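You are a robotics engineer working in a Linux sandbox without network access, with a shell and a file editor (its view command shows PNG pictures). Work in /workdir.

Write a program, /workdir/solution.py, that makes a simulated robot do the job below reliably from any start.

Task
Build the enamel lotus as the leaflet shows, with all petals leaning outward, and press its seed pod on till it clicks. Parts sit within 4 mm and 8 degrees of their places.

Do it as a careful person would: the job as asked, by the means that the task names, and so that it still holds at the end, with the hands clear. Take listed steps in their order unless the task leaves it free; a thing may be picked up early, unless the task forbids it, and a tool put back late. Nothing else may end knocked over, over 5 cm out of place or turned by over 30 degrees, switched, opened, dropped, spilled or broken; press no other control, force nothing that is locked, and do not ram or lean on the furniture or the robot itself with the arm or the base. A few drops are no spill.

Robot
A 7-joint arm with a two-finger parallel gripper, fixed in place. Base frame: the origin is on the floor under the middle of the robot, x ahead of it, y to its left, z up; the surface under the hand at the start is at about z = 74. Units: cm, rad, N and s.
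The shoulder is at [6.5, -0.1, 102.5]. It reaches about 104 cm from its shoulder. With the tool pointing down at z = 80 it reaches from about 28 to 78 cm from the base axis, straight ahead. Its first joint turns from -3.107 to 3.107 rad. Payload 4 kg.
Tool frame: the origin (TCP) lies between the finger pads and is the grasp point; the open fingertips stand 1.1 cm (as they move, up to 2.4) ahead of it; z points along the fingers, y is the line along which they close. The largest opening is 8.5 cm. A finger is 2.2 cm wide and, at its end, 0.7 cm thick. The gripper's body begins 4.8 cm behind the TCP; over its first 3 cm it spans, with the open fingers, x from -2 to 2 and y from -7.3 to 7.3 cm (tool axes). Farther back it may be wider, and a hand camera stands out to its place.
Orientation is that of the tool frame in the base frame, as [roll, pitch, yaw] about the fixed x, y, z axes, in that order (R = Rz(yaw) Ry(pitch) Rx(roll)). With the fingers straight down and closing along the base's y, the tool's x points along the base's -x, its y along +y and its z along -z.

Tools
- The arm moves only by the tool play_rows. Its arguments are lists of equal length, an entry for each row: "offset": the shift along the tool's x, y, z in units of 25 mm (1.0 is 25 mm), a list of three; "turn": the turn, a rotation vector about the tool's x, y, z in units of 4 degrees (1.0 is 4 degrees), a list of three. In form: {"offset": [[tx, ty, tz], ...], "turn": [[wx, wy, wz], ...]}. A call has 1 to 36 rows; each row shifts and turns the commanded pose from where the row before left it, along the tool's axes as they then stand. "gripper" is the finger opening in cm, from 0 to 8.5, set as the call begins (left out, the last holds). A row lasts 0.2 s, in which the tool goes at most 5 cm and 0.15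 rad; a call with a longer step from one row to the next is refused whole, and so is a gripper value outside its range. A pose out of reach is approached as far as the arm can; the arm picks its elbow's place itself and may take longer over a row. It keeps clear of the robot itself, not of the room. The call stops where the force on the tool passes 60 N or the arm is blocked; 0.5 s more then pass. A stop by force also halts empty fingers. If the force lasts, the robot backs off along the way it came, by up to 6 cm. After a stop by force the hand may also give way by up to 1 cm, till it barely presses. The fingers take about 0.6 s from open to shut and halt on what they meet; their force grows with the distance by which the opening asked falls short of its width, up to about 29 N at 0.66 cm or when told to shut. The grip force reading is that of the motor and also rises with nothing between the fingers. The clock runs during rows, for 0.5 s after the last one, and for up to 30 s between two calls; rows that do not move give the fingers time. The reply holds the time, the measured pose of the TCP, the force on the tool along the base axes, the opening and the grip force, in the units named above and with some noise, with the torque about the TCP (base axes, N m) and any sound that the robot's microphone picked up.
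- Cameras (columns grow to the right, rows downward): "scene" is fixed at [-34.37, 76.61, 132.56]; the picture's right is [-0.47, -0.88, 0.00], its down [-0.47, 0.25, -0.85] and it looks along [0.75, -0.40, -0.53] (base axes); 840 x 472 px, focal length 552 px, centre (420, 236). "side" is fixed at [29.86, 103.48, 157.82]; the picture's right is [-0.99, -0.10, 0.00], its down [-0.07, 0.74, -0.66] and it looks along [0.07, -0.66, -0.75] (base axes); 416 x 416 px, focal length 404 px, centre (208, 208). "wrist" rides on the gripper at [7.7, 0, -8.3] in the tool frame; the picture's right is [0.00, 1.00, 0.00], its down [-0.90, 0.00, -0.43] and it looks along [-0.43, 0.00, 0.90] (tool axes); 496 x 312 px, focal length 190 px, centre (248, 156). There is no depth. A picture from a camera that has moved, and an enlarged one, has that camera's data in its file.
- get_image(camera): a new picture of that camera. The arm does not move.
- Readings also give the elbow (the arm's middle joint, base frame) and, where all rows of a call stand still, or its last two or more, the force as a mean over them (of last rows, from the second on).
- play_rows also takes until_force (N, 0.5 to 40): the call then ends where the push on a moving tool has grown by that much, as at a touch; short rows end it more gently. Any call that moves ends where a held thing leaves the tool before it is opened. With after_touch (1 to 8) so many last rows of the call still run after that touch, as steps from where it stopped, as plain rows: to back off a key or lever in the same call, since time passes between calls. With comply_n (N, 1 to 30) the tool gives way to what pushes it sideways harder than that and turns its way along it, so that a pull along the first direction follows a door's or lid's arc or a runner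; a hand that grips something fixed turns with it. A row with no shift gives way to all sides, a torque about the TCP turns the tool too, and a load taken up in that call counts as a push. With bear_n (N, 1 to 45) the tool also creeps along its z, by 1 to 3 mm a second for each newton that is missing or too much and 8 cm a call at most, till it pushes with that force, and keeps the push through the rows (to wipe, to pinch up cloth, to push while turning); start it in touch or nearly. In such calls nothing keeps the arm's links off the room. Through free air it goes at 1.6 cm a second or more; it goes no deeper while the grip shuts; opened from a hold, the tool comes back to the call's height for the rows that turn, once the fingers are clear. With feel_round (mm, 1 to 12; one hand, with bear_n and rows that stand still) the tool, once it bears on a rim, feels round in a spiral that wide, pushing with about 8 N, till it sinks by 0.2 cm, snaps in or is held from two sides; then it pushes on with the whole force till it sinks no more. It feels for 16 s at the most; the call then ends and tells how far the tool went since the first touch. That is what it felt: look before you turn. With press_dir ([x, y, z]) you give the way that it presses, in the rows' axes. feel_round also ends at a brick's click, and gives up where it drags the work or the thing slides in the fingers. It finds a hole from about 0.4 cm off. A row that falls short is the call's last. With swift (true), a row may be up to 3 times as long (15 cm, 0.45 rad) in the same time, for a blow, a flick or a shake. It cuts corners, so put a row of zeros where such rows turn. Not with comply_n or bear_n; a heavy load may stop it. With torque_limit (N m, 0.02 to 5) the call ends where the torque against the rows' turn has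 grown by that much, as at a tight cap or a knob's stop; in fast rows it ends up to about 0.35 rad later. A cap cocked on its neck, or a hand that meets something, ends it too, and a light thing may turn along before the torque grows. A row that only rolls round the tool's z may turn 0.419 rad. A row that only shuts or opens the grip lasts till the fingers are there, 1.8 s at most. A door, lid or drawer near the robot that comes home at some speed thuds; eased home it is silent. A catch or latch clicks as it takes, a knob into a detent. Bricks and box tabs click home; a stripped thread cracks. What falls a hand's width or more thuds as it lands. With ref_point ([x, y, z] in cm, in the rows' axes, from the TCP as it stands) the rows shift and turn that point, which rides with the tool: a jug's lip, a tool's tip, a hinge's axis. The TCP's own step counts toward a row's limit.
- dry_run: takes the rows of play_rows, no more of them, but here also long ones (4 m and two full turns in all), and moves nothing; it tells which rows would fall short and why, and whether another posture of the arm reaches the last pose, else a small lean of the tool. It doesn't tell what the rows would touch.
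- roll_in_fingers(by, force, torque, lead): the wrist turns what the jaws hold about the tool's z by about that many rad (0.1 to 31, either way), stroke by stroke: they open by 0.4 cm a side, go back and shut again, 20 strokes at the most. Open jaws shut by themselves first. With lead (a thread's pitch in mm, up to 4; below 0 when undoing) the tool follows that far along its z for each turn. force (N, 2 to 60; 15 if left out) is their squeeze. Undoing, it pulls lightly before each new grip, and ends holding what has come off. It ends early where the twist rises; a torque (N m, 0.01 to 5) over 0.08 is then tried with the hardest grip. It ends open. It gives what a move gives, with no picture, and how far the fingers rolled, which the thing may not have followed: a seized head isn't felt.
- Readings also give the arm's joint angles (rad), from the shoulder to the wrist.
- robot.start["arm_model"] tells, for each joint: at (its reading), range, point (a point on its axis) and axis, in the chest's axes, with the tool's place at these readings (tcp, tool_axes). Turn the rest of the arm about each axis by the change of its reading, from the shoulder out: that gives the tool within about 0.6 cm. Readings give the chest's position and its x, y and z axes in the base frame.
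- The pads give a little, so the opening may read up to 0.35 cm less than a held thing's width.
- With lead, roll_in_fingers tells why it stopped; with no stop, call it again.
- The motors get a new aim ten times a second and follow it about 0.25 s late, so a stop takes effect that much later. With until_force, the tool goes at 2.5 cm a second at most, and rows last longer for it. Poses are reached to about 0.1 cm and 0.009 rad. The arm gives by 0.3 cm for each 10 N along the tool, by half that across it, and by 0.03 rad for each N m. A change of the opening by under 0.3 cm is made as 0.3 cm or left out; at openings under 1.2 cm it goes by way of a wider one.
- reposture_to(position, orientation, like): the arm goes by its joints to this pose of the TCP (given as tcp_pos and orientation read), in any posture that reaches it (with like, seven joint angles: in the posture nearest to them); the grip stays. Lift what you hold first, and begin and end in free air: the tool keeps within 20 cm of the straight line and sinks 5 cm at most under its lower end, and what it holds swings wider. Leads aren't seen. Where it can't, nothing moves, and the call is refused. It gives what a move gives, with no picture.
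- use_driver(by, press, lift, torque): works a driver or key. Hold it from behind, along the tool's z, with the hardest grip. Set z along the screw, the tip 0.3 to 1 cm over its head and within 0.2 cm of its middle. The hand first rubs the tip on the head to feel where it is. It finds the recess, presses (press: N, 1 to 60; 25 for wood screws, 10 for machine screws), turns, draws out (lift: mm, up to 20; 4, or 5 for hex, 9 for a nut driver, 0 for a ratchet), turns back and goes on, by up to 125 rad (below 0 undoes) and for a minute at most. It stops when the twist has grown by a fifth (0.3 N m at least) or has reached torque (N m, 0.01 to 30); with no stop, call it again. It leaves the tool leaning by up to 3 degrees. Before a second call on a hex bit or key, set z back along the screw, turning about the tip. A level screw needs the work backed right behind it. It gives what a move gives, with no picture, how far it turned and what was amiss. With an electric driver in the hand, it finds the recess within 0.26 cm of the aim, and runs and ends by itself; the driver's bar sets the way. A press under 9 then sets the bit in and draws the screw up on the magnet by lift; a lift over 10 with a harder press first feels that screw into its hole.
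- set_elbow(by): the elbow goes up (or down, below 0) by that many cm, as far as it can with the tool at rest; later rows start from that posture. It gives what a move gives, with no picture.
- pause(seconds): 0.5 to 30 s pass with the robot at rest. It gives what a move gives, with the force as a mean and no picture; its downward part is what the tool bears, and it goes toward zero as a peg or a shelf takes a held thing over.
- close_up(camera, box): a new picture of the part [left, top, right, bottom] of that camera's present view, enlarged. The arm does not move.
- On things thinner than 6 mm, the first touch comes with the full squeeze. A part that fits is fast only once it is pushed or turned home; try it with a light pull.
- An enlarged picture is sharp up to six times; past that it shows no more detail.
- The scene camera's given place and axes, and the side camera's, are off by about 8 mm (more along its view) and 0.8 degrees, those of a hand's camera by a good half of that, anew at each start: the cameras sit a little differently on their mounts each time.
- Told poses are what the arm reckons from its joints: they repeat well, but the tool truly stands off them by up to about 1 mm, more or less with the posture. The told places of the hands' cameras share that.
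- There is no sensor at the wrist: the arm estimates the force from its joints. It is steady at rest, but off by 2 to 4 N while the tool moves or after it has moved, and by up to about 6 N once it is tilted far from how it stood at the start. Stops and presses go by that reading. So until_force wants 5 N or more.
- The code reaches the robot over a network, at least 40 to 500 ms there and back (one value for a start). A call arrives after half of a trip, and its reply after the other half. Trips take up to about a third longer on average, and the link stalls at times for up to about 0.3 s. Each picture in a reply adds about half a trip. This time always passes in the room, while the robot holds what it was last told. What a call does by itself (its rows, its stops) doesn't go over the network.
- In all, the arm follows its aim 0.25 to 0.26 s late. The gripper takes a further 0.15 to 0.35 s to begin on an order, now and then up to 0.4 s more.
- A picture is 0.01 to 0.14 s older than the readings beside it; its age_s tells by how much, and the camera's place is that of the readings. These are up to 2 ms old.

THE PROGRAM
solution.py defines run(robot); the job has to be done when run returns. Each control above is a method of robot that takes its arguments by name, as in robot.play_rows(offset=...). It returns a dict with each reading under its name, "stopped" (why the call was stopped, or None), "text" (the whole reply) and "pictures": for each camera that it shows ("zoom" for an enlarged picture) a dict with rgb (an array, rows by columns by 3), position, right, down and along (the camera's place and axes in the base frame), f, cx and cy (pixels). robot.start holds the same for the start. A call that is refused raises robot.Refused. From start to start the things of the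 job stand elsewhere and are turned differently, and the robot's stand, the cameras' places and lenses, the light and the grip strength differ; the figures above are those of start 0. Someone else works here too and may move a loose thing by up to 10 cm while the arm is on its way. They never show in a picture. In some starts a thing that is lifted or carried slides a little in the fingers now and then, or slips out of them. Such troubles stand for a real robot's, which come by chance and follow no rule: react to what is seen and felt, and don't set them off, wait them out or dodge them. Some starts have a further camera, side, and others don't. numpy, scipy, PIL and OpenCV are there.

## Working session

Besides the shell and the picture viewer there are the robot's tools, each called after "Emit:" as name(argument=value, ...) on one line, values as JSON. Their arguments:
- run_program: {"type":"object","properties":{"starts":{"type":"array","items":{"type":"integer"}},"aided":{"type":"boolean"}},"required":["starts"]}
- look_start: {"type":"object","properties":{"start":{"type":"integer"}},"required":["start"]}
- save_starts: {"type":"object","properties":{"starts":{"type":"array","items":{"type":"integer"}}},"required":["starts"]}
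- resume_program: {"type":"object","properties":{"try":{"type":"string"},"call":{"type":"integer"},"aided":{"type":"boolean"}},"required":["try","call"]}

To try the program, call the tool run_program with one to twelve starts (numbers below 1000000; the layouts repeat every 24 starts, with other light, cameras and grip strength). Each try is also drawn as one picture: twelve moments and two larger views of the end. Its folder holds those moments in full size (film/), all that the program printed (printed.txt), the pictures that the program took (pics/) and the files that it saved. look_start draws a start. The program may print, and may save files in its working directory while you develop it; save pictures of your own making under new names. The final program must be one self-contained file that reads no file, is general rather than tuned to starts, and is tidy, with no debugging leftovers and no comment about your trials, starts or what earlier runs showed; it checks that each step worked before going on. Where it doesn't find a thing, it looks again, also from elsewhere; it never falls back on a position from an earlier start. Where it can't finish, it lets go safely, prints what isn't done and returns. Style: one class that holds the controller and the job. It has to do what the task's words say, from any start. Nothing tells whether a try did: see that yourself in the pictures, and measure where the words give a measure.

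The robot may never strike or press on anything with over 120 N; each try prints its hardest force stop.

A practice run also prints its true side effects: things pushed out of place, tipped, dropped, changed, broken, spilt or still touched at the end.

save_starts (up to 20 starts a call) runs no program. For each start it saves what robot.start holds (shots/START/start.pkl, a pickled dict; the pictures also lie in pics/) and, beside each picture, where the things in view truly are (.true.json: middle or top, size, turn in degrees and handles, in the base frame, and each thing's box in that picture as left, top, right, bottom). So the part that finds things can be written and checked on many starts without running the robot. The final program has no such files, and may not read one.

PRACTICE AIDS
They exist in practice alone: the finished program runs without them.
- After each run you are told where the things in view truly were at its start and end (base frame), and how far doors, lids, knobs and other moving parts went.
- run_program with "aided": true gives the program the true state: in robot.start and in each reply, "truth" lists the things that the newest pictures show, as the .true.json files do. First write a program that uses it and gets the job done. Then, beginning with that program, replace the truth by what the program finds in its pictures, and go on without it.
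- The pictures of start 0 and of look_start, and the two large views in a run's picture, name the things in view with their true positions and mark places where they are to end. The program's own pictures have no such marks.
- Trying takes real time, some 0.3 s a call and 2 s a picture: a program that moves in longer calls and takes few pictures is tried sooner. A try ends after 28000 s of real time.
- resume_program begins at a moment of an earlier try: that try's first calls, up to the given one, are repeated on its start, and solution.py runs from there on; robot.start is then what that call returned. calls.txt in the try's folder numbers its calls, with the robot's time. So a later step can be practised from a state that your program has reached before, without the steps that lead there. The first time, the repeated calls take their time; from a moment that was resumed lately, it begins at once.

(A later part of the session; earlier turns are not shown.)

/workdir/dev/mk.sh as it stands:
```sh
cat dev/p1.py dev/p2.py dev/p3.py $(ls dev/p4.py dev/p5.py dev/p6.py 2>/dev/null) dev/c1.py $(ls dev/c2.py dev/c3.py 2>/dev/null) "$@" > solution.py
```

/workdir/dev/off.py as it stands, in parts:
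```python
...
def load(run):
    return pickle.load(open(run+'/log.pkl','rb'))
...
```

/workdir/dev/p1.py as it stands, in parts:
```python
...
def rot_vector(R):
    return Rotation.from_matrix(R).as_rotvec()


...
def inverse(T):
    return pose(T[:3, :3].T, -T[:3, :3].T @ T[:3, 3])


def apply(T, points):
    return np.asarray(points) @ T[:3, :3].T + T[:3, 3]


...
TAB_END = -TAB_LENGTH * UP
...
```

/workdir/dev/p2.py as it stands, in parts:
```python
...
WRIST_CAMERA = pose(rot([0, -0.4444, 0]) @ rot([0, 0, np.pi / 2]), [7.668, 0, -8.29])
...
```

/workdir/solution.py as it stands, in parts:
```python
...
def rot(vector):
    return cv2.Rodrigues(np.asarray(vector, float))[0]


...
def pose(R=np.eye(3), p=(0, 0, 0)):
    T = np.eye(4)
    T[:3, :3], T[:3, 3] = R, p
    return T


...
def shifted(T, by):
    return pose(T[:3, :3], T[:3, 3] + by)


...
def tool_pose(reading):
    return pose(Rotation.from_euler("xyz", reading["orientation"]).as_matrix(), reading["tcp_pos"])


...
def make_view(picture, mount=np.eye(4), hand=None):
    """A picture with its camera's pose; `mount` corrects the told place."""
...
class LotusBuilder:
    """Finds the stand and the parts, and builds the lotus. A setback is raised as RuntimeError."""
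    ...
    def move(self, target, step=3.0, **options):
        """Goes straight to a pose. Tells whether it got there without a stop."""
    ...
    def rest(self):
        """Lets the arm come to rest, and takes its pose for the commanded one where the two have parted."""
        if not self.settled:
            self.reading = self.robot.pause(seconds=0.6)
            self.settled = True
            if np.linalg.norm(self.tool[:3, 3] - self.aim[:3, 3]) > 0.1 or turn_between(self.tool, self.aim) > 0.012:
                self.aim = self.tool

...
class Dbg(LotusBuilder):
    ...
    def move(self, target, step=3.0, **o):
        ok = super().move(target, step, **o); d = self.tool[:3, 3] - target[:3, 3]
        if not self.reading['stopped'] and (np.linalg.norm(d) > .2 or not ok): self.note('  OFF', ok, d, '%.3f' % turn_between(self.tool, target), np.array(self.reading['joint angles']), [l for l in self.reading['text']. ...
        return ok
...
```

```bash
cd /workdir && ls runs | tail -14 && grep -n "insert\|push\|held n\|slot\|goal\|play {'until_force': 6\|play {'until_force': 10" runs/022_start14/notes.txt | cut -c1-210 | sed -n 1,150p
```

```text
021_start7
021_start8
022_start1
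022_start10
022_start11
022_start12
022_start13
022_start14
022_start2
022_start3
022_start4
022_start5
022_start6
022_start9
8:172 v21   held n1 0.93 tab moved [-0.06 -0.01 -0.11] turn [ 0.7 -0.8  0.3] vs rough [-0.  0. -0.] err [0. 0. 0.]
10:181 v22   held n2 0.95 tab moved [ 0.01  0.   -0.02] turn [-0.1 -0.3 -0. ] vs rough [-0.04  0.   -0.03] err [0. 0. 0.]
11:181 v23   goal [0. 0.] 0.0
12:183 v23 insert large stand ('large', 0) [49.45 26.18 81.81] [0. 0. 9.] tilt 50
13:187 v24   held n3 0.98 tab moved [ 0.01  0.   -0.01] turn [-0.1 -0.  -0. ] vs rough [-0.03  0.01 -0.03] err [0. 0. 0.]
14:190 v25   held n3 0.95 tab moved [ 0.01  0.   -0.  ] turn [-0.2  0.1 -0. ] vs rough [-0.02 -0.   -0.04] err [0. 0. 0.]
15:190 v25   slot [0. 0.]
16:195 v25   play {'until_force': 6} stop: stopped in row 7: the force on the tool changed by as much as was asked; th F [-1.9, -0.7, -2.0] w 5.16 z 87.15
17:197 v26   push 0.8 res [ 0.01 -0.03] reached 0.12
18:201 v27   held n1 0.96 tab moved [ 0.   -0.01 -0.12] turn [-0.1 -0.9  0.1] vs rough [0.   0.   0.01] err [0. 0. 0.]
19:204 v28   held n2 0.96 tab moved [-0. -0. -0.] turn [ 0.  -0.1  0. ] vs rough [0.   0.   0.01] err [0. 0. 0.]
20:204 v28   slot [0. 0.]
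21:210 v28   play {'until_force': 6} stop: None F [-2.6, -1.1, 0.3] w 5.2 z 86.35
22:211 v29   push 0.8 res [-0.02 -0.02] reached 0.97
23:214 v30   push 1.35 res None reached 1.61
30:252 v33   held n1 0.92 tab moved [-0.07 -0.04 -0.23] turn [ 0.6 -2.   0.5] vs rough [ 0.01 -0.    0.01] err [0. 0. 0.]
32:260 v34   held n2 0.96 tab moved [0.01 0.   0.01] turn [0.  0.2 0. ] vs rough [ 0.01  0.   -0.  ] err [0. 0. 0.]
33:260 v35   goal [0. 0.] 0.0
34:262 v35 insert large stand ('large', 1) [45.63 30.   81.81] [ 0.  0. 81.] tilt 41
35:266 v36   held n3 0.98 tab moved [-0. -0. -0.] turn [ 0.1 -0.   0. ] vs rough [0. 0. 0.] err [0. 0. 0.]
36:270 v37   held n3 0.99 tab moved [ 0. -0.  0.] turn [0. 0. 0.] vs rough [0.01 0.   0.01] err [0. 0. 0.]
37:270 v37   slot [0. 0.]
38:275 v37   play {'until_force': 6} stop: None F [0.3, 2.2, -0.2] w 5.16 z 86.37
39:276 v38   push 0.8 res [0.04 0.07] reached 1.00
40:280 v39   push 1.35 res None reached 1.54
47:321 v42   held n1 0.85 tab moved [ 0.01  0.11 -0.02] turn [-1.2  1.7 -0.4] vs rough [0.04 0.01 0.06] err [0. 0. 0.]
49:340 v43   held n2 0.98 tab moved [-0.05  0.   -0.  ] turn [-0.6 -0.7  0.1] vs rough [ 0.01 -0.01 -0.02] err [0. 0. 0.]
50:340 v44   goal [0.   0.01] 0.0
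51:342 v44 insert large stand ('large', 2) [40.8  27.54 81.81] [  0.   0. 153.] tilt 48
52:346 v45   held n3 0.99 tab moved [-0.01  0.   -0.  ] turn [-0.1 -0.1 -0. ] vs rough [-0.   -0.01 -0.02] err [0. 0. 0.]
53:349 v46   held n3 0.98 tab moved [-0.02  0.01 -0.01] turn [-0.1 -0.3 -0.1] vs rough [-0.02  0.   -0.03] err [0. 0. 0.]
54:349 v46   slot [0. 0.]
55:355 v46   play {'until_force': 6} stop: None F [2.4, 0.9, 1.6] w 5.24 z 87.14
56:356 v47   push 0.8 res [-0.04  0.01] reached 1.01
57:360 v48   push 1.35 res None reached 1.54
66:420 v50   play {'until_force': 6} stop: None F [0.1, 0.2, 1.2] w 1.4 z 76.67
73:473 v55   held n1 0.94 tab moved [ 0.14  0.04 -0.19] turn [-0.6 -0.5 -0.4] vs rough [ 0.05 -0.01 -0.11] err [0. 0. 0.]
75:480 v56   held n2 0.92 tab moved [ 0. -0. -0.] turn [-0.  -0.1 -0. ] vs rough [ 0.1   0.   -0.22] err [0. 0. 0.]
76:480 v57   goal [0.02 0.02] 0.2
77:482 v57 insert large stand ('large', 4) [47.02 21.35 81.81] [  0.    0.  -62.8] tilt 39
78:487 v58   held n3 0.92 tab moved [-0.   -0.    0.01] turn [ 0.  -0.1  0. ] vs rough [ 0.11 -0.   -0.24] err [0. 0. 0.]
79:490 v59   held n3 0.92 tab moved [-0.01  0.    0.03] turn [-0.1 -0.3 -0. ] vs rough [ 0.11 -0.   -0.22] err [0. 0. 0.]
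80:490 v59   slot [ 0.01 -0.01]
81:495 v59   play {'until_force': 6} stop: stopped in row 7: the force on the tool changed by as much as was asked; th F [-2.5, -2.2, -1.5] w 5.16 z 87.46
82:497 v60   push 0.8 res [-0.01 -0.01] reached 0.03
83:501 v61   held n1 0.95 tab moved [ 0.06 -0.01 -0.18] turn [ 0.3  2.2 -0. ] vs rough [ 0.1   0.01 -0.2 ] err [0. 0. 0.]
84:504 v62   held n2 0.92 tab moved [ 0. -0. -0.] turn [-0.1  0.  -0. ] vs rough [ 0.1   0.01 -0.2 ] err [0. 0. 0.]
85:504 v62   slot [ 0.02 -0.01]
86:510 v62   play {'until_force': 6} stop: None F [0.0, -3.0, -0.6] w 5.16 z 86.82
87:511 v63   push 0.8 res [-0.   -0.02] reached 0.84
88:514 v64   push 1.35 res None reached 1.42
97:563 v66   play {'until_force': 6} stop: None F [-0.7, 1.4, 3.4] w 1.4 z 77.48
104:641 v71   held n1 0.90 tab moved [-0.02 -0.02  0.14] turn [-0.2  4.9 -0.5] vs rough [-0.02  0.03  0.37] err [0. 0. 0.]
106:656 v72   held n2 0.81 tab moved [-0.01 -0.02 -0.14] turn [ 2.8 -2.5  0.7] vs rough [-0.01  0.03  0.15] err [0. 0. 0.]
107:656 v73   goal [-0.03  0.01] 0.2
108:658 v73 insert large rack 1 [59.66 12.44 76.51] [ 0.   0.  45.2] tilt 67
109:664 v74   held n3 0.88 tab moved [ 0.02 -0.01 -0.18] turn [-0.8 -2.9 -0. ] vs rough [-0.01  0.03  0.01] err [0. 0. 0.]
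110:668 v75   held n3 0.87 tab moved [ 0.01 -0.01 -0.01] turn [ 0.  -0.3  0.2] vs rough [ 0.01  0.01 -0.04] err [0. 0. 0.]
111:668 v75   slot [0. 0.]
112:672 v75   play {'until_force': 6} stop: stopped in row 7: the force on the tool changed by as much as was asked; th F [-2.7, -0.7, -2.2] w 5.16 z 82.01
113:674 v76   push 0.8 res [-0.1   0.03] reached -0.03
114:679 v77   held n1 0.88 tab moved [ 0.06  0.01 -0.26] turn [-0.1 -2.8 -0.2] vs rough [ 0.03  0.02 -0.1 ] err [0. 0. 0.]
115:682 v78   held n2 0.86 tab moved [-0.01  0.    0.02] turn [-0.   0.2 -0. ] vs rough [ 0.01  0.02 -0.03] err [0. 0. 0.]
116:682 v78   slot [0. 0.]
117:687 v78   play {'until_force': 6} stop: stopped in row 8: the force on the tool changed by as much as was asked; th F [-3.1, -0.3, -0.2] w 5.16 z 81.95
118:689 v79   push 0.8 res [ 0.03 -0.05] reached 0.25
119:693 v80   held n1 0.88 tab moved [ 0.06 -0.05 -0.21] turn [ 1.3 -2.2  1.1] vs rough [-0.2 -0.   0.1] err [-0.22  0.    0.15]
120:696 v81   held n2 0.86 tab moved [-0.08  0.07  0.25] turn [-1.3  3.3 -1.4] vs rough [-0.27  0.06  0.31] err [-0.22  0.    0.15]
121:696 v81   slot [0. 0.]
122:702 v81   play {'until_force': 6} stop: stopped in row 8: the force on the tool changed by as much as was asked; th F [-3.0, -1.8, -0.8] w 5.2 z 81.85
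123:703 v82   push 0.8 res [ 0.03 -0.03] reached 0.24
124:708 v83   held n1 0.86 tab moved [ 0.13 -0.08 -0.44] turn [ 0.6 -5.5  1.1] vs rough [-0.06 -0.    0.01] err [-0.07  0.    0.05]
125:711 v84   held n2 0.84 tab moved [-0.1   0.06  0.3 ] turn [-0.2  4.1 -0.9] vs rough [-0.13  0.05  0.25] err [-0.07  0.    0.05]
126:711 v84   slot [0. 0.]
127:716 v84   play {'until_force': 6} stop: stopped in row 8: the force on the tool changed by as much as was asked; th F [-1.8, 0.6, -1.2] w 5.2 z 81.72
128:718 v85   push 0.8 res [ 0. -0.] reached 0.14
129:722 v86   held n1 0.89 tab moved [ 0.21 -0.09 -0.59] turn [ 1.3 -7.   1.6] vs rough [ 0.02 -0.01 -0.05] err [-0.02  0.    0.01]
130:725 v87   held n2 0.88 tab moved [-0.01  0.01  0.03] turn [-0.3  0.3 -0.2] vs rough [ 0.02 -0.02 -0.06] err [-0.02  0.    0.01]
131:725 v87   slot [0. 0.]
132:730 v87   play {'until_force': 6} stop: None F [-1.3, -2.9, 0.9] w 5.2 z 81.26
133:732 v88   push 0.8 res [ 0.04 -0.04] reached 0.88
134:735 v89   push 1.35 res None reached 1.45
140:774 v91   held n1 0.92 tab moved [ 0.03  0.06 -0.18] turn [-0.4 -0.6  0.2] vs rough [-0.01 -0.03  0.01] err [0. 0. 0.]
142:788 v92   held n2 0.95 tab moved [-0.   -0.01 -0.  ] turn [ 0.6 -0.   0.6] vs rough [ 0.02  0.03 -0.01] err [0. 0. 0.]
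143:788 v93   goal [-0.01 -0.06] 0.4
144:790 v93 insert large stand ('large', 3) [41.64 22.22 81.81] [   0.     0.  -135.2] tilt 0
145:795 v94   held n3 0.95 tab moved [ 0. -0. -0.] turn [0.1 0.  0. ] vs rough [ 0.02  0.01 -0.01] err [0. 0. 0.]
146:798 v95   held n3 0.95 tab moved [-0.  0.  0.] turn [-0.1 -0.1 -0.1] vs rough [ 0.01  0.01 -0.01] err [0. 0. 0.]
147:798 v95   slot [-0.01  0.03]
148:804 v95   play {'until_force': 6} stop: None F [1.9, -0.5, 0.2] w 5.2 z 86.1
149:805 v96   push 0.8 res [-0.04 -0.03] reached 1.13
150:809 v97   push 1.35 res None reached 1.45
164:872 v103   held n1 0.98 tab moved [ 0.11 -0.01 -0.14] turn [-0.7 -1.1  0.2] vs rough [-0.   -0.01 -0.08] err [0. 0. 0.]
167:880 v104   held n2 0.97 tab moved [ 0.04 -0.   -0.03] turn [ 0.  -0.2 -0.1] vs rough [ 0.03 -0.01 -0.13] err [0. 0. 0.]
168:888 v105   held n3 0.97 tab moved [ 0.    0.   -0.01] turn [-0.1  0.   0.1] vs rough [ 0.02 -0.01 -0.11] err [0. 0. 0.]
169:892 v105   play {'until_force': 6} stop: None F [-0.3, -1.8, -0.3] w 4.16 z 77.15
178:992 v109   play {'until_force': 6} stop: None F [0.6, 1.0, -0.7] w 1.4 z 77.01
185:1064 v114   held n1 0.99 tab moved [ 0.03 -0.02 -0.13] turn [-0.2  0.3  0.1] vs rough [ 0.04 -0.   -0.  ] err [0. 0. 0.]
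187:1073 v115   held n2 0.94 tab moved [-0.01  0.01  0.02] turn [ 0.6 -0.  -0.4] vs rough [ 0.05 -0.    0.02] err [0. 0. 0.]
188:1073 v116   goal [0.02 0.02] 0.0
189:1075 v116 insert small stand ('small', 4) [47.31 24.24 81.81] [  0.    0.  -27.1] tilt 59
190:1080 v117   held n3 0.95 tab moved [ 0.  0. -0.] turn [-0.1  0.   0. ] vs rough [ 0.03 -0.    0.02] err [0. 0. 0.]
191:1083 v118   held n3 0.93 tab moved [0.02 0.01 0.  ] turn [ 0.1  0.2 -0.1] vs rough [ 0.06  0.   -0.  ] err [0. 0. 0.]
192:1083 v118   slot [0. 0.]
193:1089 v118   play {'until_force': 6} stop: None F [-3.5, -2.9, -2.2] w 4.16 z 87.48
194:1090 v119   push 0.8 res [ 0.   -0.01] reached 1.05
195:1093 v120   push 1.35 res None reached 1.53
202:1134 v123   held n1 0.92 tab moved [ 0.11  0.02 -0.21] turn [-0.6 -0.  -0.4] vs rough [ 0.05  0.01 -0.16] err [0. 0. 0.]
205:1143 v124   held n2 0.84 tab moved [-0.02 -0.    0.04] turn [-0.1 -0.3 -0. ] vs rough [-0.04 -0.02  0.05] err [0. 0. 0.]
206:1151 v125   held n3 0.84 tab moved [ 0.01 -0.   -0.03] turn [ 0.2  0.1 -0. ] vs rough [-0.04 -0.03  0.06] err [0. 0. 0.]
207:1154 v125   play {'until_force': 6} stop: None F [0.9, 0.5, 0.6] w 4.08 z 76.91
214:1210 v130   held n1 0.98 tab moved [-0.14  0.02 -0.05] turn [ 0.2 -1.6 -0.1] vs rough [ 0.    0.01 -0.  ] err [0. 0. 0.]
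216:1218 v131   held n2 0.96 tab moved [ 0.01  0.   -0.01] turn [-0.   0.1 -0. ] vs rough [-0.02  0.    0.  ] err [0. 0. 0.]
217:1218 v132   goal [0.01 0.04] 0.1
218:1220 v132 insert small stand ('small', 1) [43.65 27.86 81.81] [  0.   0. 117.] tilt 51
219:1225 v133   held n3 0.98 tab moved [-0.01  0.   -0.  ] turn [-0.  -0.1 -0. ] vs rough [-0. -0.  0.] err [0. 0. 0.]
220:1228 v134   held n3 0.95 tab moved [-0.    0.   -0.01] turn [-0. -0. -0.] vs rough [0.01 0.01 0.  ] err [0. 0. 0.]
221:1228 v134   slot [0. 0.]
222:1233 v134   play {'until_force': 6} stop: stopped in row 6: the force on the tool changed by as much as was asked; th F [0.0, 1.4, 0.5] w 4.16 z 87.85
223:1234 v135   push 0.8 res [-0.   -0.07] reached 0.21
224:1238 v136   held n1 0.98 tab moved [-0.06  0.   -0.1 ] turn [ 0.  -1.2 -0.1] vs rough [-0.03  0.   -0.  ] err [0. 0. 0.]
225:1242 v137   held n2 0.96 tab moved [ 0.01 -0.   -0.01] turn [0.1 0.  0. ] vs rough [-0.    0.01 -0.  ] err [0. 0. 0.]
226:1242 v137   slot [0. 0.]
227:1247 v137   play {'until_force': 6} stop: stopped in row 8: the force on the tool changed by as much as was asked; th F [0.3, 1.7, -1.1] w 4.16 z 87.79
228:1248 v138   push 0.8 res [0.07 0.03] reached 0.31
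229:1253 v139   held n1 0.98 tab moved [-0.08 -0.01 -0.14] turn [-0.1 -1.8  0.1] vs rough [-0.07  0.01  0.05] err [-0.05  0.    0.05]
230:1256 v140   held n2 0.97 tab moved [ 0.01  0.   -0.  ] turn [-0.   0.1 -0. ] vs rough [-0.06  0.    0.05] err [-0.05  0.    0.05]
231:1256 v140   slot [0. 0.]
232:1261 v140   play {'until_force': 6} stop: stopped in row 7: the force on the tool changed by as much as was asked; th F [0.5, 0.4, 0.4] w 4.16 z 87.77
233:1262 v141   push 0.8 res [ 0.07 -0.  ] reached 0.24
234:1267 v142   held n1 0.98 tab moved [ 0.01 -0.   -0.1 ] turn [ 0.1 -0.7 -0. ] vs rough [-0.    0.01  0.02] err [-0.02  0.    0.02]
235:1270 v143   held n2 0.97 tab moved [-0.    0.   -0.01] turn [ 0.  -0.1 -0. ] vs rough [-0.    0.    0.03] err [-0.02  0.    0.02]
236:1270 v143   slot [0. 0.]
237:1274 v143   play {'until_force': 6} stop: stopped in row 7: the force on the tool changed by as much as was asked; th F [0.3, 0.6, 0.7] w 4.12 z 87.74
238:1276 v144   push 0.8 res [-0.11 -0.03] reached 0.29
239:1280 v145   held n1 0.99 tab moved [-0.04 -0.   -0.14] turn [ 0.  -1.5 -0. ] vs rough [-0.03 -0.    0.06] err [-0.05  0.    0.05]
240:1284 v146   held n2 0.98 tab moved [ 0.01 -0.   -0.  ] turn [-0.1  0.1  0. ] vs rough [-0.04  0.    0.06] err [-0.05  0.    0.05]
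241:1284 v146   slot [0. 0.]
242:1288 v146   play {'until_force': 6} stop: stopped in row 8: the force on the tool changed by as much as was asked; th F [-0.8, 2.3, -0.2] w 4.12 z 87.67
243:1290 v147   push 0.8 res [-0.03  0.06] reached 0.29
244:1294 v148   held n1 0.97 tab moved [-0.09  0.01 -0.19] turn [ 0.1 -2.5 -0.1] vs rough [-0.09  0.    0.07] err [-0.07  0.    0.07]
245:1297 v149   held n2 0.97 tab moved [ 0. -0.  0.] turn [0.1 0.1 0. ] vs rough [-0.07 -0.    0.07] err [-0.07  0.    0.07]
246:1297 v149   slot [0. 0.]
247:1302 v149   play {'until_force': 6} stop: stopped in row 7: the force on the tool changed by as much as was asked; th F [-0.2, 1.9, -0.9] w 4.12 z 87.63
248:1304 v150   push 0.8 res [0.03 0.  ] reached 0.26
249:1308 v151   held n1 0.98 tab moved [-0.03 -0.   -0.1 ] turn [-0.1 -1.1  0. ] vs rough [-0.06 -0.01  0.06] err [-0.05  0.    0.05]
250:1311 v152   held n2 0.96 tab moved [-0.   -0.    0.01] turn [ 0.1 -0.  -0. ] vs rough [-0.05 -0.01  0.05] err [-0.05  0.    0.05]
251:1311 v152   slot [0. 0.]
252:1317 v152   play {'until_force': 6} stop: stopped in row 7: the force on the tool changed by as much as was asked; th F [0.0, 0.3, 0.9] w 4.12 z 87.56
253:1318 v153   push 0.8 res [-0.1   0.01] reached 0.27
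```

```bash
cd /workdir && cat dev/ins.py | head -40; cat dev/mkins.py; cat dev/ov.py; sed -n 1,60p dev/t20.py
```

```text
# table of insertions: kind, goal, blade facing, camera elevation over the slot, tries
exec(open('dev/off.py').read())
rows=[]
for run in sorted(sum((glob.glob('runs/'+a+'_start*') for a in sys.argv[1:]),[])):
    if not os.path.exists(run+'/log.pkl'): continue
    L=load(run); N=open(run+'/notes.txt').read().split('\n')
    for n,l in enumerate(N):
        m=re.match(r'\d+ v(\d+) insert (\w+) (\w+) .*\[([-\d. ]+)\] \[.*tilt (\d+)',l)
        if not m: continue
        i=int(m[1])+2
        if i>=len(L['views']) or not L['views'][i]['fits']: continue
        r=L['views'][i]; v=as_view(r); k,T=r['fits'][0]; g=np.array(m[4].split(),float); M=PETALS[k]
        face=unit(v.camera[:3,3]-apply(T,M.middle))@T[:3,:3]@M.blade[:3,2]; el=np.degrees(np.arcsin(unit(v.camera[:3,3]-g)[2]))
        out=(inverse(T)@v.camera)[0,3]
        P=[]
        for x in N[n+1:]:
            if ' plan ' in x or 'SETBACK' in x or 'inspect' in x: break
            if 'push 0.8' in x: P.append(float(x.split()[-1]))
        rows.append((k[0],m[3][0],round(face,2),int(el),'out' if out>0 else 'in',int(m[5]),len(P),run[5:]+':%d'%i))
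    del L
rows.sort(key=lambda r:(r[0],r[4],r[2]))
import itertools
for key,g in itertools.groupby(rows,key=lambda r:(r[0],r[4],round(r[2]*5)/5)):
    g=list(g); print(key,'elev',min(r[3] for r in g),max(r[3] for r in g),'tilt',min(r[5] for r in g),max(r[5] for r in g),' '.join(r[1]+str(r[6]) for r in g), [r[7] for r in g if r[6]>1])
# collects the in-hand view sequences of all insertions -> dev/ins_<run>.pkl
exec(open('dev/off.py').read())
out=[]
for run in sorted(glob.glob('runs/'+sys.argv[1]+'_start*')):
    L=load(run); N=open(run+'/notes.txt').read().split('\n')
    push={int(m[1]):(float(m[2]),float(m[3])) for l in N if (m:=re.match(r'\d+ v(\d+)   push ([\d.]+) .*reached ([-\d.]+)',l))}
    S=L['states']
    for k,s in enumerate(S):
        if s['name']!='deliver' or s['held'].kind=='pod' or S[k-1]['name']!='fetch': continue
        end=S[k+1]['v'] if k+1<len(S) else len(L['views'])
        idx=[i for i in range(s['v'],end) if L['views'][i]['fits']]
        done=[i for i in idx if i in push and push[i][0]>1 and push[i][1]>1]
        if not done: continue
        V=[dict(L['views'][i],i=i,push=push.get(i),truth=None) for i in idx if i<=done[0]]
        out.append(dict(run=run[5:],held=s['held'],views=V,on='stand' if V[-1]['goal'][2,3]>80 else 'rack'))
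    del L
pickle.dump(out,open('dev/ins_%s.pkl'%sys.argv[1],'wb')); print(len(out))
# ov.py run:idx,idx ... : crops round the tab with stem outline (cyan) and goal slot (magenta, if logged)
exec(open('dev/off.py').read())
ims=[]
for a in sys.argv[1:]:
  run,idx=a.split(':'); L=load('runs/'+run)
  for i in map(int,idx.split(',')):
    r=L['views'][i]; v=as_view(r); k,T=r['fits'][-1]
    c=project(v,apply(T,-1.2*UP)); sc=v.f/np.linalg.norm(v.camera[:3,3]-T[:3,3]); K=max(1,int(round(75/sc)))
    im=draw(v,apply(T,STEM_OUTLINES[k](apply(inverse(T),v.camera[:3,3]))[0])[::2],(255,255,0),K)
    if r.get('goal') is not None: im=draw(v,apply(r['goal'],SLOT_OUTLINE(0)[0]),(255,0,255),K,im)
    c=(c*K).astype(int); im=cv2.copyMakeBorder(im,195,195,195,195,0); im=im[c[1]:c[1]+390,c[0]:c[0]+390].copy(); cv2.putText(im,f"{run} {i}",(4,14),0,.5,(0,255,255)); ims.append(im)
sheet(ims,4)
exec(open('dev/off.py').read())
R=pickle.load(open(sys.argv[1] if len(sys.argv)>1 else 'dev/ins_fits.pkl','rb'))
tip=lambda T: apply(T,TAB_END)
out={}
for d in R:
    rows=d['rows']; last=rows[-1]; first=next(n for n,r in enumerate(rows) if r['push']); pre=rows[first-1]; G=last['goal']
    Rg=(inverse(G)@pre['tool'])[:3,:3]
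    # lateral bias of the rough fit where the tab is known to be in the slot
    bias=apply(inverse(G)@last['tool']@last['rough'],-.7*UP)[:2]+ (apply(inverse(G)@last['tool']@last['rough'],TAB_END)-apply(inverse(G)@last['tool']@last['rough'],-.7*UP))[:2]
    def err(p): return bias+(Rg@(p-tip(pre['rough'])))[:2]
    offs=np.array([tip(r['stem'])-tip(r['rough']) for r in rows[:first]])
    rm=np.median([tip(r['rough']) for r in rows[max(0,first-3):first]],axis=0)
    E=dict(rough=err(tip(pre['rough'])),used=err(tip(pre['used'])),stem1=err(tip(pre['stem'])),med=err(tip(pre['rough'])+np.median(offs,0)),prior=err(tip(d['prior'])),
           medstem=err(np.median([tip(r['stem']) for r in rows[:first]],axis=0)))
    tilt=round(np.degrees(np.arctan2(d['prior'][0,2],-d['prior'][2,2]))/30)*30
    face=round(float(unit(WRIST_CAMERA[:3,3]-tip(d['prior']))@d['prior'][:3,0]),1)
    n=sum(1 for r in rows if r['push'] and r['push'][0]<1)
    out.setdefault((d['kind'],d['on'],tilt),[]).append((d['run'],n,E))
for key in sorted(out):
    g=out[key]; print(key,len(g),'miss',sum(x[1]>1 for x in g))
    print('    '+' | '.join('%s x%+.2f(%.2f) y%.2f'%(e,np.mean([x[2][e][0] for x in g]),np.std([x[2][e][0] for x in g]),np.sqrt(np.mean([x[2][e][1]**2 for x in g]))) for e in g[0][2]))
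A=sum(out.values(),[])
for e in A[0][2]:
    X=np.abs(np.array([x[2][e] for x in A])); print(e,'x>.12',(X[:,0]>.12).sum(),'x>.18',(X[:,0]>.18).sum(),'y>.12',(X[:,1]>.12).sum())
print([(x[0][9:],x[2]['used'].round(2).tolist()) for x in A if x[1]>1])
```

```bash
cd /workdir && cat runs/022_start*/notes.txt | grep "  push 0.8" | awk '{print $NF}' | python3 -c "
import sys,numpy as np
d=np.array([float(x) for x in sys.stdin]);print(len(d));h,e=np.histogram(d,np.arange(-.6,1.5,.1));print(' '.join('%.1f:%d'%(a,b) for a,b in zip(e,h)))"
cat runs/022_start*/notes.txt | grep "  push 1.35" | awk '{print $NF}' | python3 -c "
import sys,numpy as np
d=np.array([float(x) for x in sys.stdin]);print(len(d));h,e=np.histogram(d,np.arange(.4,2,.1));print(' '.join('%.1f:%d'%(a,b) for a,b in zip(e,h)))"; head -c 1500 runs/022_start14/calls.txt; grep -n "until_force" runs/022_start14/calls.txt | sed -n 3,12p | cut -c1-400
```

```text
248
-0.6:0 -0.5:0 -0.4:1 -0.3:1 -0.2:4 -0.1:13 -0.0:11 0.1:19 0.2:17 0.3:4 0.4:1 0.5:2 0.6:3 0.7:80 0.8:73 0.9:8 1.0:9 1.1:2 1.2:0 1.3:0
177
0.4:0 0.5:0 0.6:0 0.7:0 0.8:0 0.9:1 1.0:1 1.1:7 1.2:42 1.3:95 1.4:21 1.5:8 1.6:2 1.7:0 1.8:0
1 7.5 s reposture_to
2 8.8 s pause
3 9.1 s get_image
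4 9.5 s close_up
5 12.6 s reposture_to
6 13.9 s pause
7 14.2 s close_up
8 21.3 s reposture_to
9 22.7 s pause
10 23.0 s close_up
11 25.9 s reposture_to
12 27.3 s pause
13 27.5 s close_up
14 30.7 s reposture_to
15 32.2 s pause
16 32.4 s close_up
17 40.7 s reposture_to
18 42.1 s pause
19 42.3 s close_up
20 50.5 s reposture_to
21 51.8 s pause
22 52.0 s close_up
23 55.3 s reposture_to
24 56.6 s pause
25 56.9 s close_up
26 59.8 s reposture_to
27 61.2 s pause
28 61.4 s close_up
29 68.9 s reposture_to
30 70.2 s pause
31 70.6 s get_image
32 73.1 s reposture_to
33 74.5 s pause
34 74.8 s get_image
35 78.5 s reposture_to
36 79.9 s pause
37 80.1 s get_image
38 83.9 s reposture_to
39 85.3 s pause
40 85.6 s get_image
41 94.0 s reposture_to
42 95.4 s pause
43 95.6 s close_up
44 101.3 s reposture_to
45 102.7 s pause
46 103.0 s close_up
47 108.8 s reposture_to
48 110.2 s pause
49 110.4 s close_up
50 128.9 s reposture_to
51 130.3 s pause
52 130.6 s close_up
53 135.9 s reposture_to
54 137.2 s pause
55 137.6 s close_up
56 142.9 s reposture_to
57 144.2 s pause
58 144.4 s close_up
59 151.7 s play_rows
60 157.1 s reposture_to
61 159.8 s play_rows
62 161.1 s pause
63 161.4 s close_up
64 163.0 s play_rows
65 165.1 s play_rows
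66 167.2 s play_rows
67 169.2 s play_rows
68 170.5 s play_rows
69 171.9 s pause
70 172.2 s close_up
71 179.6 s reposture_to
72 180.9 s pause
73 181.2 s close_up
74 181.7 s close_up
75 182.7 s play_rows
76 186.1 s play_rows
77 1
```

```bash
cd /workdir && export OMP_NUM_THREADS=1 && cat > dev/t21.py <<'E'
exec(open('dev/off.py').read())
R=pickle.load(open('dev/ins_022.pkl','rb'))
for d in R:
    if d['run'] not in ('022_start14','022_start3'): continue
    s=''
    for r in d['views']:
        if r['push']:
            T=r['fits'][-1][1]; G=r['goal']; D=inverse(G)@T
            e=apply(D,TAB_END); s+=' | %.1f: tool %.2f pic %.2f xy %.2f %.2f'%(r['push'][0],-e[2],r['push'][1],e[0],e[1])
    print(d['run'][9:],d['held'].kind[0],s[:200])
E
python3 dev/t21.py 2>&1 | head -40; python3 - <<'E'
import pickle
R=pickle.load(open('/workdir/dev/ins_022.pkl','rb'));print(R[0]['run'])
E
```

```text
14 l  | 0.8: tool -0.07 pic 0.12 xy -0.04 0.02 | 0.8: tool 0.77 pic 0.97 xy 0.01 0.00 | 1.4: tool 1.41 pic 1.61 xy 0.01 0.01
14 l  | 0.8: tool 0.76 pic 1.00 xy 0.02 0.00 | 1.4: tool 1.26 pic 1.54 xy 0.02 0.01
14 l  | 0.8: tool 0.78 pic 1.01 xy -0.05 0.03 | 1.4: tool 1.32 pic 1.54 xy -0.06 0.02
14 l  | 0.8: tool -0.03 pic 0.03 xy 0.02 0.05 | 0.8: tool 0.71 pic 0.84 xy -0.05 0.01 | 1.4: tool 1.32 pic 1.42 xy 0.02 0.03
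14 l  | 0.8: tool -0.12 pic -0.03 xy -0.04 0.10 | 0.8: tool 0.14 pic 0.25 xy -0.03 -0.05 | 0.8: tool 0.14 pic 0.24 xy 0.23 -0.06 | 0.8: tool 0.13 pic 0.14 xy -0.18 0.02 | 0.8: tool 0.76 pic 0.88 xy -0.03 0
14 l  | 0.8: tool 0.88 pic 1.13 xy -0.05 -0.01 | 1.4: tool 1.21 pic 1.45 xy -0.02 0.00
14 s  | 0.8: tool 0.82 pic 1.05 xy 0.00 0.02 | 1.4: tool 1.31 pic 1.53 xy -0.02 0.03
14 s  | 0.8: tool 0.82 pic 1.08 xy 0.00 0.01 | 1.4: tool 1.22 pic 1.50 xy -0.00 0.00
14 s  | 0.8: tool -0.00 pic 0.13 xy 0.07 0.00 | 0.8: tool 0.02 pic 0.18 xy 0.08 0.04 | 0.8: tool 0.04 pic 0.14 xy 0.21 -0.05 | 0.8: tool 0.85 pic 1.09 xy -0.19 -0.00 | 1.4: tool 1.23 pic 1.43 xy -0.12 -0.0
14 s  | 0.8: tool 0.81 pic 1.09 xy -0.05 0.03 | 1.4: tool 1.19 pic 1.48 xy -0.10 0.00
14 s  | 0.8: tool -0.01 pic 0.13 xy 0.04 0.00 | 0.8: tool 0.01 pic 0.18 xy -0.05 0.04 | 0.8: tool 0.09 pic 0.18 xy 0.25 0.02 | 0.8: tool 0.70 pic 0.90 xy -0.18 -0.05 | 1.4: tool 1.38 pic 1.57 xy -0.15 -0.0
14 s  | 0.8: tool 0.84 pic 1.12 xy -0.05 -0.06 | 1.4: tool 1.18 pic 1.50 xy -0.04 -0.03
14 s  | 0.8: tool 0.01 pic 0.18 xy 0.07 -0.00 | 0.8: tool 0.07 pic 0.21 xy -0.02 -0.09 | 0.8: tool 0.05 pic 0.17 xy 0.23 -0.02 | 0.8: tool 0.68 pic 0.83 xy -0.16 0.04 | 1.4: tool 1.34 pic 1.53 xy -0.16 -0.
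3 l  | 0.8: tool 0.78 pic 0.78 xy 0.00 -0.02 | 1.4: tool 1.36 pic 1.36 xy 0.02 -0.01
3 l  | 0.8: tool 0.69 pic 0.71 xy 0.04 0.05 | 1.4: tool 1.34 pic 1.33 xy 0.00 0.04
3 l  | 0.8: tool 0.75 pic 0.72 xy -0.05 -0.03 | 1.4: tool 1.27 pic 1.25 xy -0.04 -0.02
3 l  | 0.8: tool 0.85 pic 0.82 xy 0.05 0.05 | 1.4: tool 1.37 pic 1.35 xy 0.06 0.06
3 l  | 0.8: tool 0.78 pic 0.80 xy 0.11 0.01 | 1.4: tool 1.36 pic 1.39 xy 0.07 0.01
3 l  | 0.8: tool 0.77 pic 0.78 xy -0.03 -0.01 | 1.4: tool 1.36 pic 1.33 xy -0.04 -0.02
3 s  | 0.8: tool 0.78 pic 0.76 xy 0.03 -0.07 | 1.4: tool 1.33 pic 1.34 xy 0.02 -0.06
3 s  | 0.8: tool 0.84 pic 0.79 xy -0.03 0.02 | 1.4: tool 1.35 pic 1.30 xy -0.03 0.00
3 s  | 0.8: tool 0.70 pic 0.72 xy 0.07 -0.01 | 1.4: tool 1.26 pic 1.27 xy 0.04 0.02
3 s  | 0.8: tool -0.01 pic -0.02 xy -0.01 0.00 | 0.8: tool 0.83 pic 0.82 xy 0.06 -0.04 | 1.4: tool 1.25 pic 1.25 xy 0.08 -0.04
3 s  | 0.8: tool 0.81 pic 0.85 xy 0.06 0.04 | 1.4: tool 1.30 pic 1.31 xy 0.07 0.07
3 s  | 0.8: tool 0.85 pic 0.88 xy -0.09 -0.04 | 1.4: tool 1.38 pic 1.39 xy -0.07 -0.04
3 s  | 0.8: tool 0.24 pic 0.19 xy -0.03 0.04 | 0.8: tool 0.74 pic 0.76 xy 0.06 -0.01 | 1.4: tool 1.29 pic 1.27 xy 0.07 -0.03
3 s  | 0.8: tool 0.77 pic 0.78 xy 0.04 0.05 | 1.4: tool 1.36 pic 1.36 xy 0.04 0.06
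022_start1
```

```bash
cd /workdir && grep -n "WRIST_CAMERA" dev/p?.py dev/c?.py | cut -c1-200; cat dev/off.py; python3 - <<'E'
import pickle,glob,numpy as np
from scipy.spatial.transform import Rotation
np.set_printoptions(precision=3,suppress=True,linewidth=200)
for f in sorted(glob.glob('/workdir/shots/*/start.pkl'),key=lambda f:int(f.split('/')[-2])):
    s=pickle.load(open(f,'rb')); p=s['pictures']['wrist']
    R=Rotation.from_euler('xyz',s['orientation']).as_matrix(); A=np.array([p[k] for k in('right','down','along')]).T
    print(f.split('/')[-2],R.T@(np.array(p['position'])-s['tcp_pos']),(R.T@A)[:,2],(R.T@A)[:,0],p['f'],p['cx'],p['cy'])
E
```

```text
dev/p2.py:10:WRIST_CAMERA = pose(rot([0, -0.4444, 0]) @ rot([0, 0, np.pi / 2]), [7.668, 0, -8.29])
dev/p2.py:158:    return camera @ inverse(WRIST_CAMERA)
dev/p3.py:11:                  tool=told @ inverse(WRIST_CAMERA))
dev/p6.py:45:    sight = unit(WRIST_CAMERA[:3, 3] - apply(grip, PETALS[kind].middle))
dev/c1.py:190:            local = apply(inverse(self.tool @ WRIST_CAMERA @ self.mount), point)
dev/c2.py:166:            steepness = unit((T @ WRIST_CAMERA)[:3, 3] - goal.pose[:3, 3])[2]
dev/c3.py:325:            view.camera = view.tool @ WRIST_CAMERA
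import subprocess,os,glob,json,re,sys
exec(''.join(open(f'dev/{n}.py').read() for n in ('p1','p2','p3','p4','p5','p6','c1','c2','c3','dbg') if os.path.exists(f'dev/{n}.py')))
def load(run):
    return pickle.load(open(run+'/log.pkl','rb'))
def as_view(v,mount=None,gain=None):
    mount=v['mount'] if mount is None else mount; gain=v['gain'] if gain is None else gain
    o=float(np.clip(round(v['grip'],1),0,8.5))
    return Record(rgb=(v['rgb']*gain).astype('f4'),f=v['f'],centre=v['centre'],told=v['told'],camera=v['told']@mount,tool=v['told']@inverse(WRIST_CAMERA),hand=hand_boxes(o,o))
def truths(n):
    th={}
    for f in glob.glob(f'shots/{n%24}/pics/*.true.json'):
        for t in json.load(open(f))['things']: th[(t['name'],tuple(t['centre']))]=t
    return list(th.values())
def num(run): return int(run.rstrip('/').split('start')[-1])
def draw(view,pts,col=(0,255,255),k=1,im=None):
    if im is None: im=cv2.resize(view.rgb.clip(0,255).astype('u1')[...,::-1].copy(),None,fx=k,fy=k,interpolation=cv2.INTER_CUBIC)
    if len(pts):
        for u in project(view,np.asarray(pts))[in_frame(view,np.asarray(pts))]: cv2.circle(im,tuple(((u+.5)*k*4-2).astype(int)),3,col,-1,cv2.LINE_AA,2)
    return im
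def sheet(ims,cols,name='v/a.png'):
    ims=list(ims)
    while len(ims)%cols: ims.append(ims[0]*0)
    cv2.imwrite(name,np.vstack([np.hstack(ims[k:k+cols]) for k in range(0,len(ims),cols)]))
class Fake:
    Refused=type('Refused',(Exception,),{})
def builder(L,vi):
    """builder in the last logged state at or before view vi"""
    r=Fake(); r.start=L['start']; b=LotusBuilder(r); b.mount,b.top,b.leaflet=L['mount'],L['top'],L['leaflet']
    st=[s for s in L['states'] if s['v']<=vi][-1]
    for k in ('parts','flower','plate','boards','failed_grasps','drags','held'): setattr(b,k,pickle.loads(pickle.dumps(st[k])))
    b.table=b.plate[2,3]-PLATE_HEIGHT
    return b
def edges_image(view,T,outline,others=(),k=2,reach=.1):
    e=find_edges(view,T,outline,reach,others)
    if e is None: return draw(view,[],k=k)
    ok=e.found&(np.abs(e.miss/e.scale)<max(.04,.9/e.scale))
    return draw(view,e.world[ok],(255,255,0),k,draw(view,e.world[~ok],(0,0,255),k))
0 [ 7.647  0.029 -8.305] [-0.431 -0.002  0.902] [-0.001  1.     0.001] 189.5 248.0 156.0
1 [ 7.674  0.074 -8.315] [-0.43  -0.001  0.903] [-0.001  1.     0.001] 189.5 248.0 156.0
2 [ 7.637  0.031 -8.265] [-0.431  0.     0.903] [-0.002  1.    -0.001] 189.5 248.0 156.0
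3 [ 7.69  -0.082 -8.29 ] [-0.43   0.     0.903] [0. 1. 0.] 189.5 248.0 156.0
4 [ 7.663  0.009 -8.275] [-0.43   0.001  0.903] [ 0.001  1.    -0.001] 189.5 248.0 156.0
5 [ 7.72  0.04 -8.28] [-0.431 -0.     0.903] [-0.  1.  0.] 189.5 248.0 156.0
6 [ 7.75  -0.029 -8.27 ] [-0.432  0.001  0.902] [ 0.     1.    -0.001] 189.5 248.0 156.0
7 [ 7.63  -0.002 -8.3  ] [-0.432  0.002  0.902] [ 0.     1.    -0.002] 189.5 248.0 156.0
8 [ 7.64   0.046 -8.3  ] [-0.43  -0.     0.903] [0.    1.    0.001] 189.5 248.0 156.0
9 [ 7.703  0.029 -8.305] [-0.429  0.001  0.903] [ 0.001  1.    -0.001] 189.5 248.0 156.0
10 [ 7.65  -0.029 -8.16 ] [-0.429 -0.001  0.903] [-0.002  1.     0.001] 189.5 248.0 156.0
11 [ 7.683  0.052 -8.305] [-0.429 -0.001  0.903] [0.    1.    0.001] 189.5 248.0 156.0
12 [ 7.72   0.014 -8.26 ] [-0.431 -0.001  0.902] [-0.001  1.     0.001] 189.5 248.0 156.0
13 [ 7.66   0.083 -8.29 ] [-0.428  0.001  0.904] [-0.001  1.    -0.002] 189.5 248.0 156.0
14 [ 7.49 -0.06 -8.01] [-0.429  0.002  0.903] [ 0.001  1.    -0.001] 189.5 248.0 156.0
15 [ 7.72   0.005 -8.29 ] [-0.431  0.     0.902] [ 0.  1. -0.] 189.5 248.0 156.0
16 [ 7.65 -0.04 -8.28] [-0.43   0.001  0.903] [-0.     1.    -0.002] 189.5 248.0 156.0
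17 [ 7.76   0.009 -8.28 ] [-0.431 -0.001  0.902] [-0.002  1.    -0.   ] 189.5 248.0 156.0
18 [ 7.73  -0.048 -8.31 ] [-0.429  0.001  0.903] [ 0.002  1.    -0.001] 189.5 248.0 156.0
19 [ 7.717  0.043 -8.285] [-0.432 -0.001  0.902] [0.001 1.    0.002] 189.5 248.0 156.0
```

```bash
cd /workdir && export OMP_NUM_THREADS=1 && cat > dev/t21.py <<'E'
exec(open('dev/off.py').read())
np.set_printoptions(precision=3)
R=pickle.load(open('dev/ins_022.pkl','rb')); O={}
for d in R:
    V=d['views']
    n=next(n for n,r in enumerate(V) if r['push'])
    grip=WRIST_CAMERA@inverse(V[n-1]['told'])@V[n-1]['fits'][0][1]
    tool=V[n]['fits'][-1][1]@inverse(grip)
    D=inverse(tool)@V[n]['told']@inverse(WRIST_CAMERA)
    O.setdefault(d['run'],[]).append(np.r_[D[:3,3],rot_vector(D[:3,:3])])
    O[d['run']+'m']=V[0]['mount']
for k in O:
    if k[-1]!='m':
        M=WRIST_CAMERA@O[k+'m']@inverse(WRIST_CAMERA); C=(WRIST_CAMERA@O[k+'m'])[:3,3]
        print(k[9:],np.mean(O[k],0),np.std(O[k],0)[:3],'cam in view.tool',C)
E
python3 dev/t21.py; sed -n 1,60p dev/p2.py
```

```text
1 [ 0.02  -0.011 -0.003 -0.001 -0.001  0.   ] [0.024 0.027 0.022] cam in view.tool [ 7.203 -0.085 -8.437]
10 [ 0.044  0.012  0.133 -0.001 -0.001  0.001] [0.033 0.046 0.025] cam in view.tool [ 7.648  0.14  -9.621]
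11 [ 0.019 -0.019  0.006 -0.001 -0.001 -0.   ] [0.026 0.04  0.029] cam in view.tool [ 7.405  0.241 -8.675]
12 [ 0.007 -0.039 -0.007  0.     0.    -0.   ] [0.041 0.044 0.031] cam in view.tool [ 7.22  -0.09  -7.969]
13 [ 0.016 -0.029  0.013  0.    -0.001  0.001] [0.036 0.053 0.03 ] cam in view.tool [ 7.039 -0.163 -7.676]
14 [-0.12   0.023  0.283  0.001 -0.     0.   ] [0.024 0.029 0.027] cam in view.tool [ 8.581 -0.325 -9.392]
2 [ 0.005  0.01   0.016 -0.    -0.     0.001] [0.038 0.042 0.03 ] cam in view.tool [ 7.936 -0.007 -8.616]
3 [ 0.011 -0.005 -0.015 -0.    -0.001  0.   ] [0.042 0.046 0.039] cam in view.tool [ 7.984  0.069 -8.863]
4 [ 0.066 -0.01   0.034  0.    -0.     0.   ] [0.035 0.041 0.027] cam in view.tool [ 7.428 -0.415 -9.202]
5 [ 0.001 -0.017 -0.013 -0.    -0.     0.   ] [0.033 0.048 0.027] cam in view.tool [ 7.658  0.369 -8.907]
6 [-0.001 -0.02  -0.035 -0.001  0.    -0.   ] [0.023 0.039 0.031] cam in view.tool [ 7.635 -0.27  -9.55 ]
9 [ 0.015 -0.022  0.003  0.    -0.    -0.   ] [0.026 0.026 0.026] cam in view.tool [ 7.192  0.19  -7.838]


# ---------------------------------------------------------------- the hand and the arm

WRIST_BACK, UPPER_ARM, FOREARM = 30.95, 42.08, 31.43
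WIDE_OPEN, BACK_OFF = 8.5, 6.0
SHOULDER_TURN = 2.0  # Farther round, the upper arm comes to the robot's own mast.

# The wrist camera's nominal place in the tool frame.
WRIST_CAMERA = pose(rot([0, -0.4444, 0]) @ rot([0, 0, np.pi / 2]), [7.668, 0, -8.29])


def fingertip(opening):
    """How far the fingertips stand ahead of the TCP."""
    return np.sqrt(5.75 ** 2 - (opening / 2 - 0.57) ** 2) - 3.3


@lru_cache(maxsize=None)
def hand_boxes(opening, shut):
    """Boxes round the hand, in the tool frame, as it closes from `opening` to `shut`.

    The two pads come first, then the rest of the fingers and the palm, then what lies behind.
    """
    inner, outer = shut / 2, opening / 2
    tip, back = fingertip(shut), fingertip(opening)
    boxes = []

    def box(x, y, z):
        low, high = np.sort([x, y, z], axis=1).T
        boxes.append((pose(p=(low + high) / 2), (high - low) / 2))

    def link(a, b, half_width):
        along = unit([0, *np.subtract(b, a)])
        frame = pose(np.c_[[1, 0, 0], np.cross(along, [1, 0, 0]), along], [0, *np.add(a, b) / 2])
        boxes.append((frame, np.array([half_width, 0.65, np.linalg.norm(np.subtract(b, a)) / 2 + 0.5])))

    for s in (1, -1):
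        box((-1.1, 1.1), (s * inner, s * (outer + 0.72)), (back - 3.75, tip))
    for s in (1, -1):
        box((-0.8, 0.8), (s * (outer + 0.6), s * (outer + 1.35)), (back - 3.75, tip - 0.65))
    for s in (1, -1):
        box((-1.45, 1.45), (s * (inner + 0.1), s * (outer + 1.6)), (back - 5.3, tip - 3.6))
    for s in (1, -1):
        link((s * (outer + 2.7), back - 5.0), (s * (5.8 + 0.1 * opening), -6.6 - 0.28 * opening), 1.5)
        link((s * (outer + 0.8), back - 4.6), (s * 1.3, -7.7), 1.95)
    box((-1.9, 1.9), (-4.3, 4.3), (-10.5, -5.0))
    box((-3.9, 3.9), (-3.9, 3.9), (-17, -10.3))
    box((-4.6, 4.6), (-4.6, 4.6), (-26, -17))
    box((-5, 5), (-5, 5), (-36, -26))
    box((-5.5, -3), (-1.8, 1.8), (-12.4, -8.5))
    box((3.5, 10.4), (-1.6, 1.6), (-13, -8.3))
    box((3, 8.2), (-4.6, 4.6), (-17.2, -13.8))
    frames, halves = (np.array(column) for column in zip(*boxes))
    corners = np.vstack([apply(f, grid(*[(-1, 1)] * 3) * h) for f, h in boxes])
    return Record(axes=frames[:, :3, :3], centres=frames[:, None, :3, 3], halves=halves[:, None], corners=corners)


@lru_cache(maxsize=None)
def finger_boxes(opening, shut):
    """The same for the fingers' ends alone."""
```

```bash
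cd /workdir && cp solution.py dev/solution_022.txt && cat > dev/e9.py <<'E'

def run(robot):
    np.set_printoptions(precision=3, suppress=True, linewidth=200)
    b = LotusBuilder(robot)
    for k in range(3):
        if k: b.move(shifted(b.aim @ pose(rot([0.3*k, 0.2, 0.3])), [4, -5, 0])); b.rest()
        A, B = [], []
        for _ in range(6):
            r = robot.close_up(camera="wrist", box=[200, 120, 290, 180]); v = make_view(r["pictures"]["zoom"])
            A.append(inverse(b.aim) @ tool_pose(r)); B.append(inverse(b.aim) @ v.tool)
        for X in (A, B):
            X = np.array([np.r_[T[:3, 3], rot_vector(T[:3, :3])] for T in X]); print(X.mean(0), X.std(0))
    print(r["text"][:600]); print(r["pictures"]["zoom"]["position"], r["pictures"]["zoom"]["along"], r["tcp_pos"])
E
sh dev/mk.sh dev/e9.py
```

```text
(no output)
```

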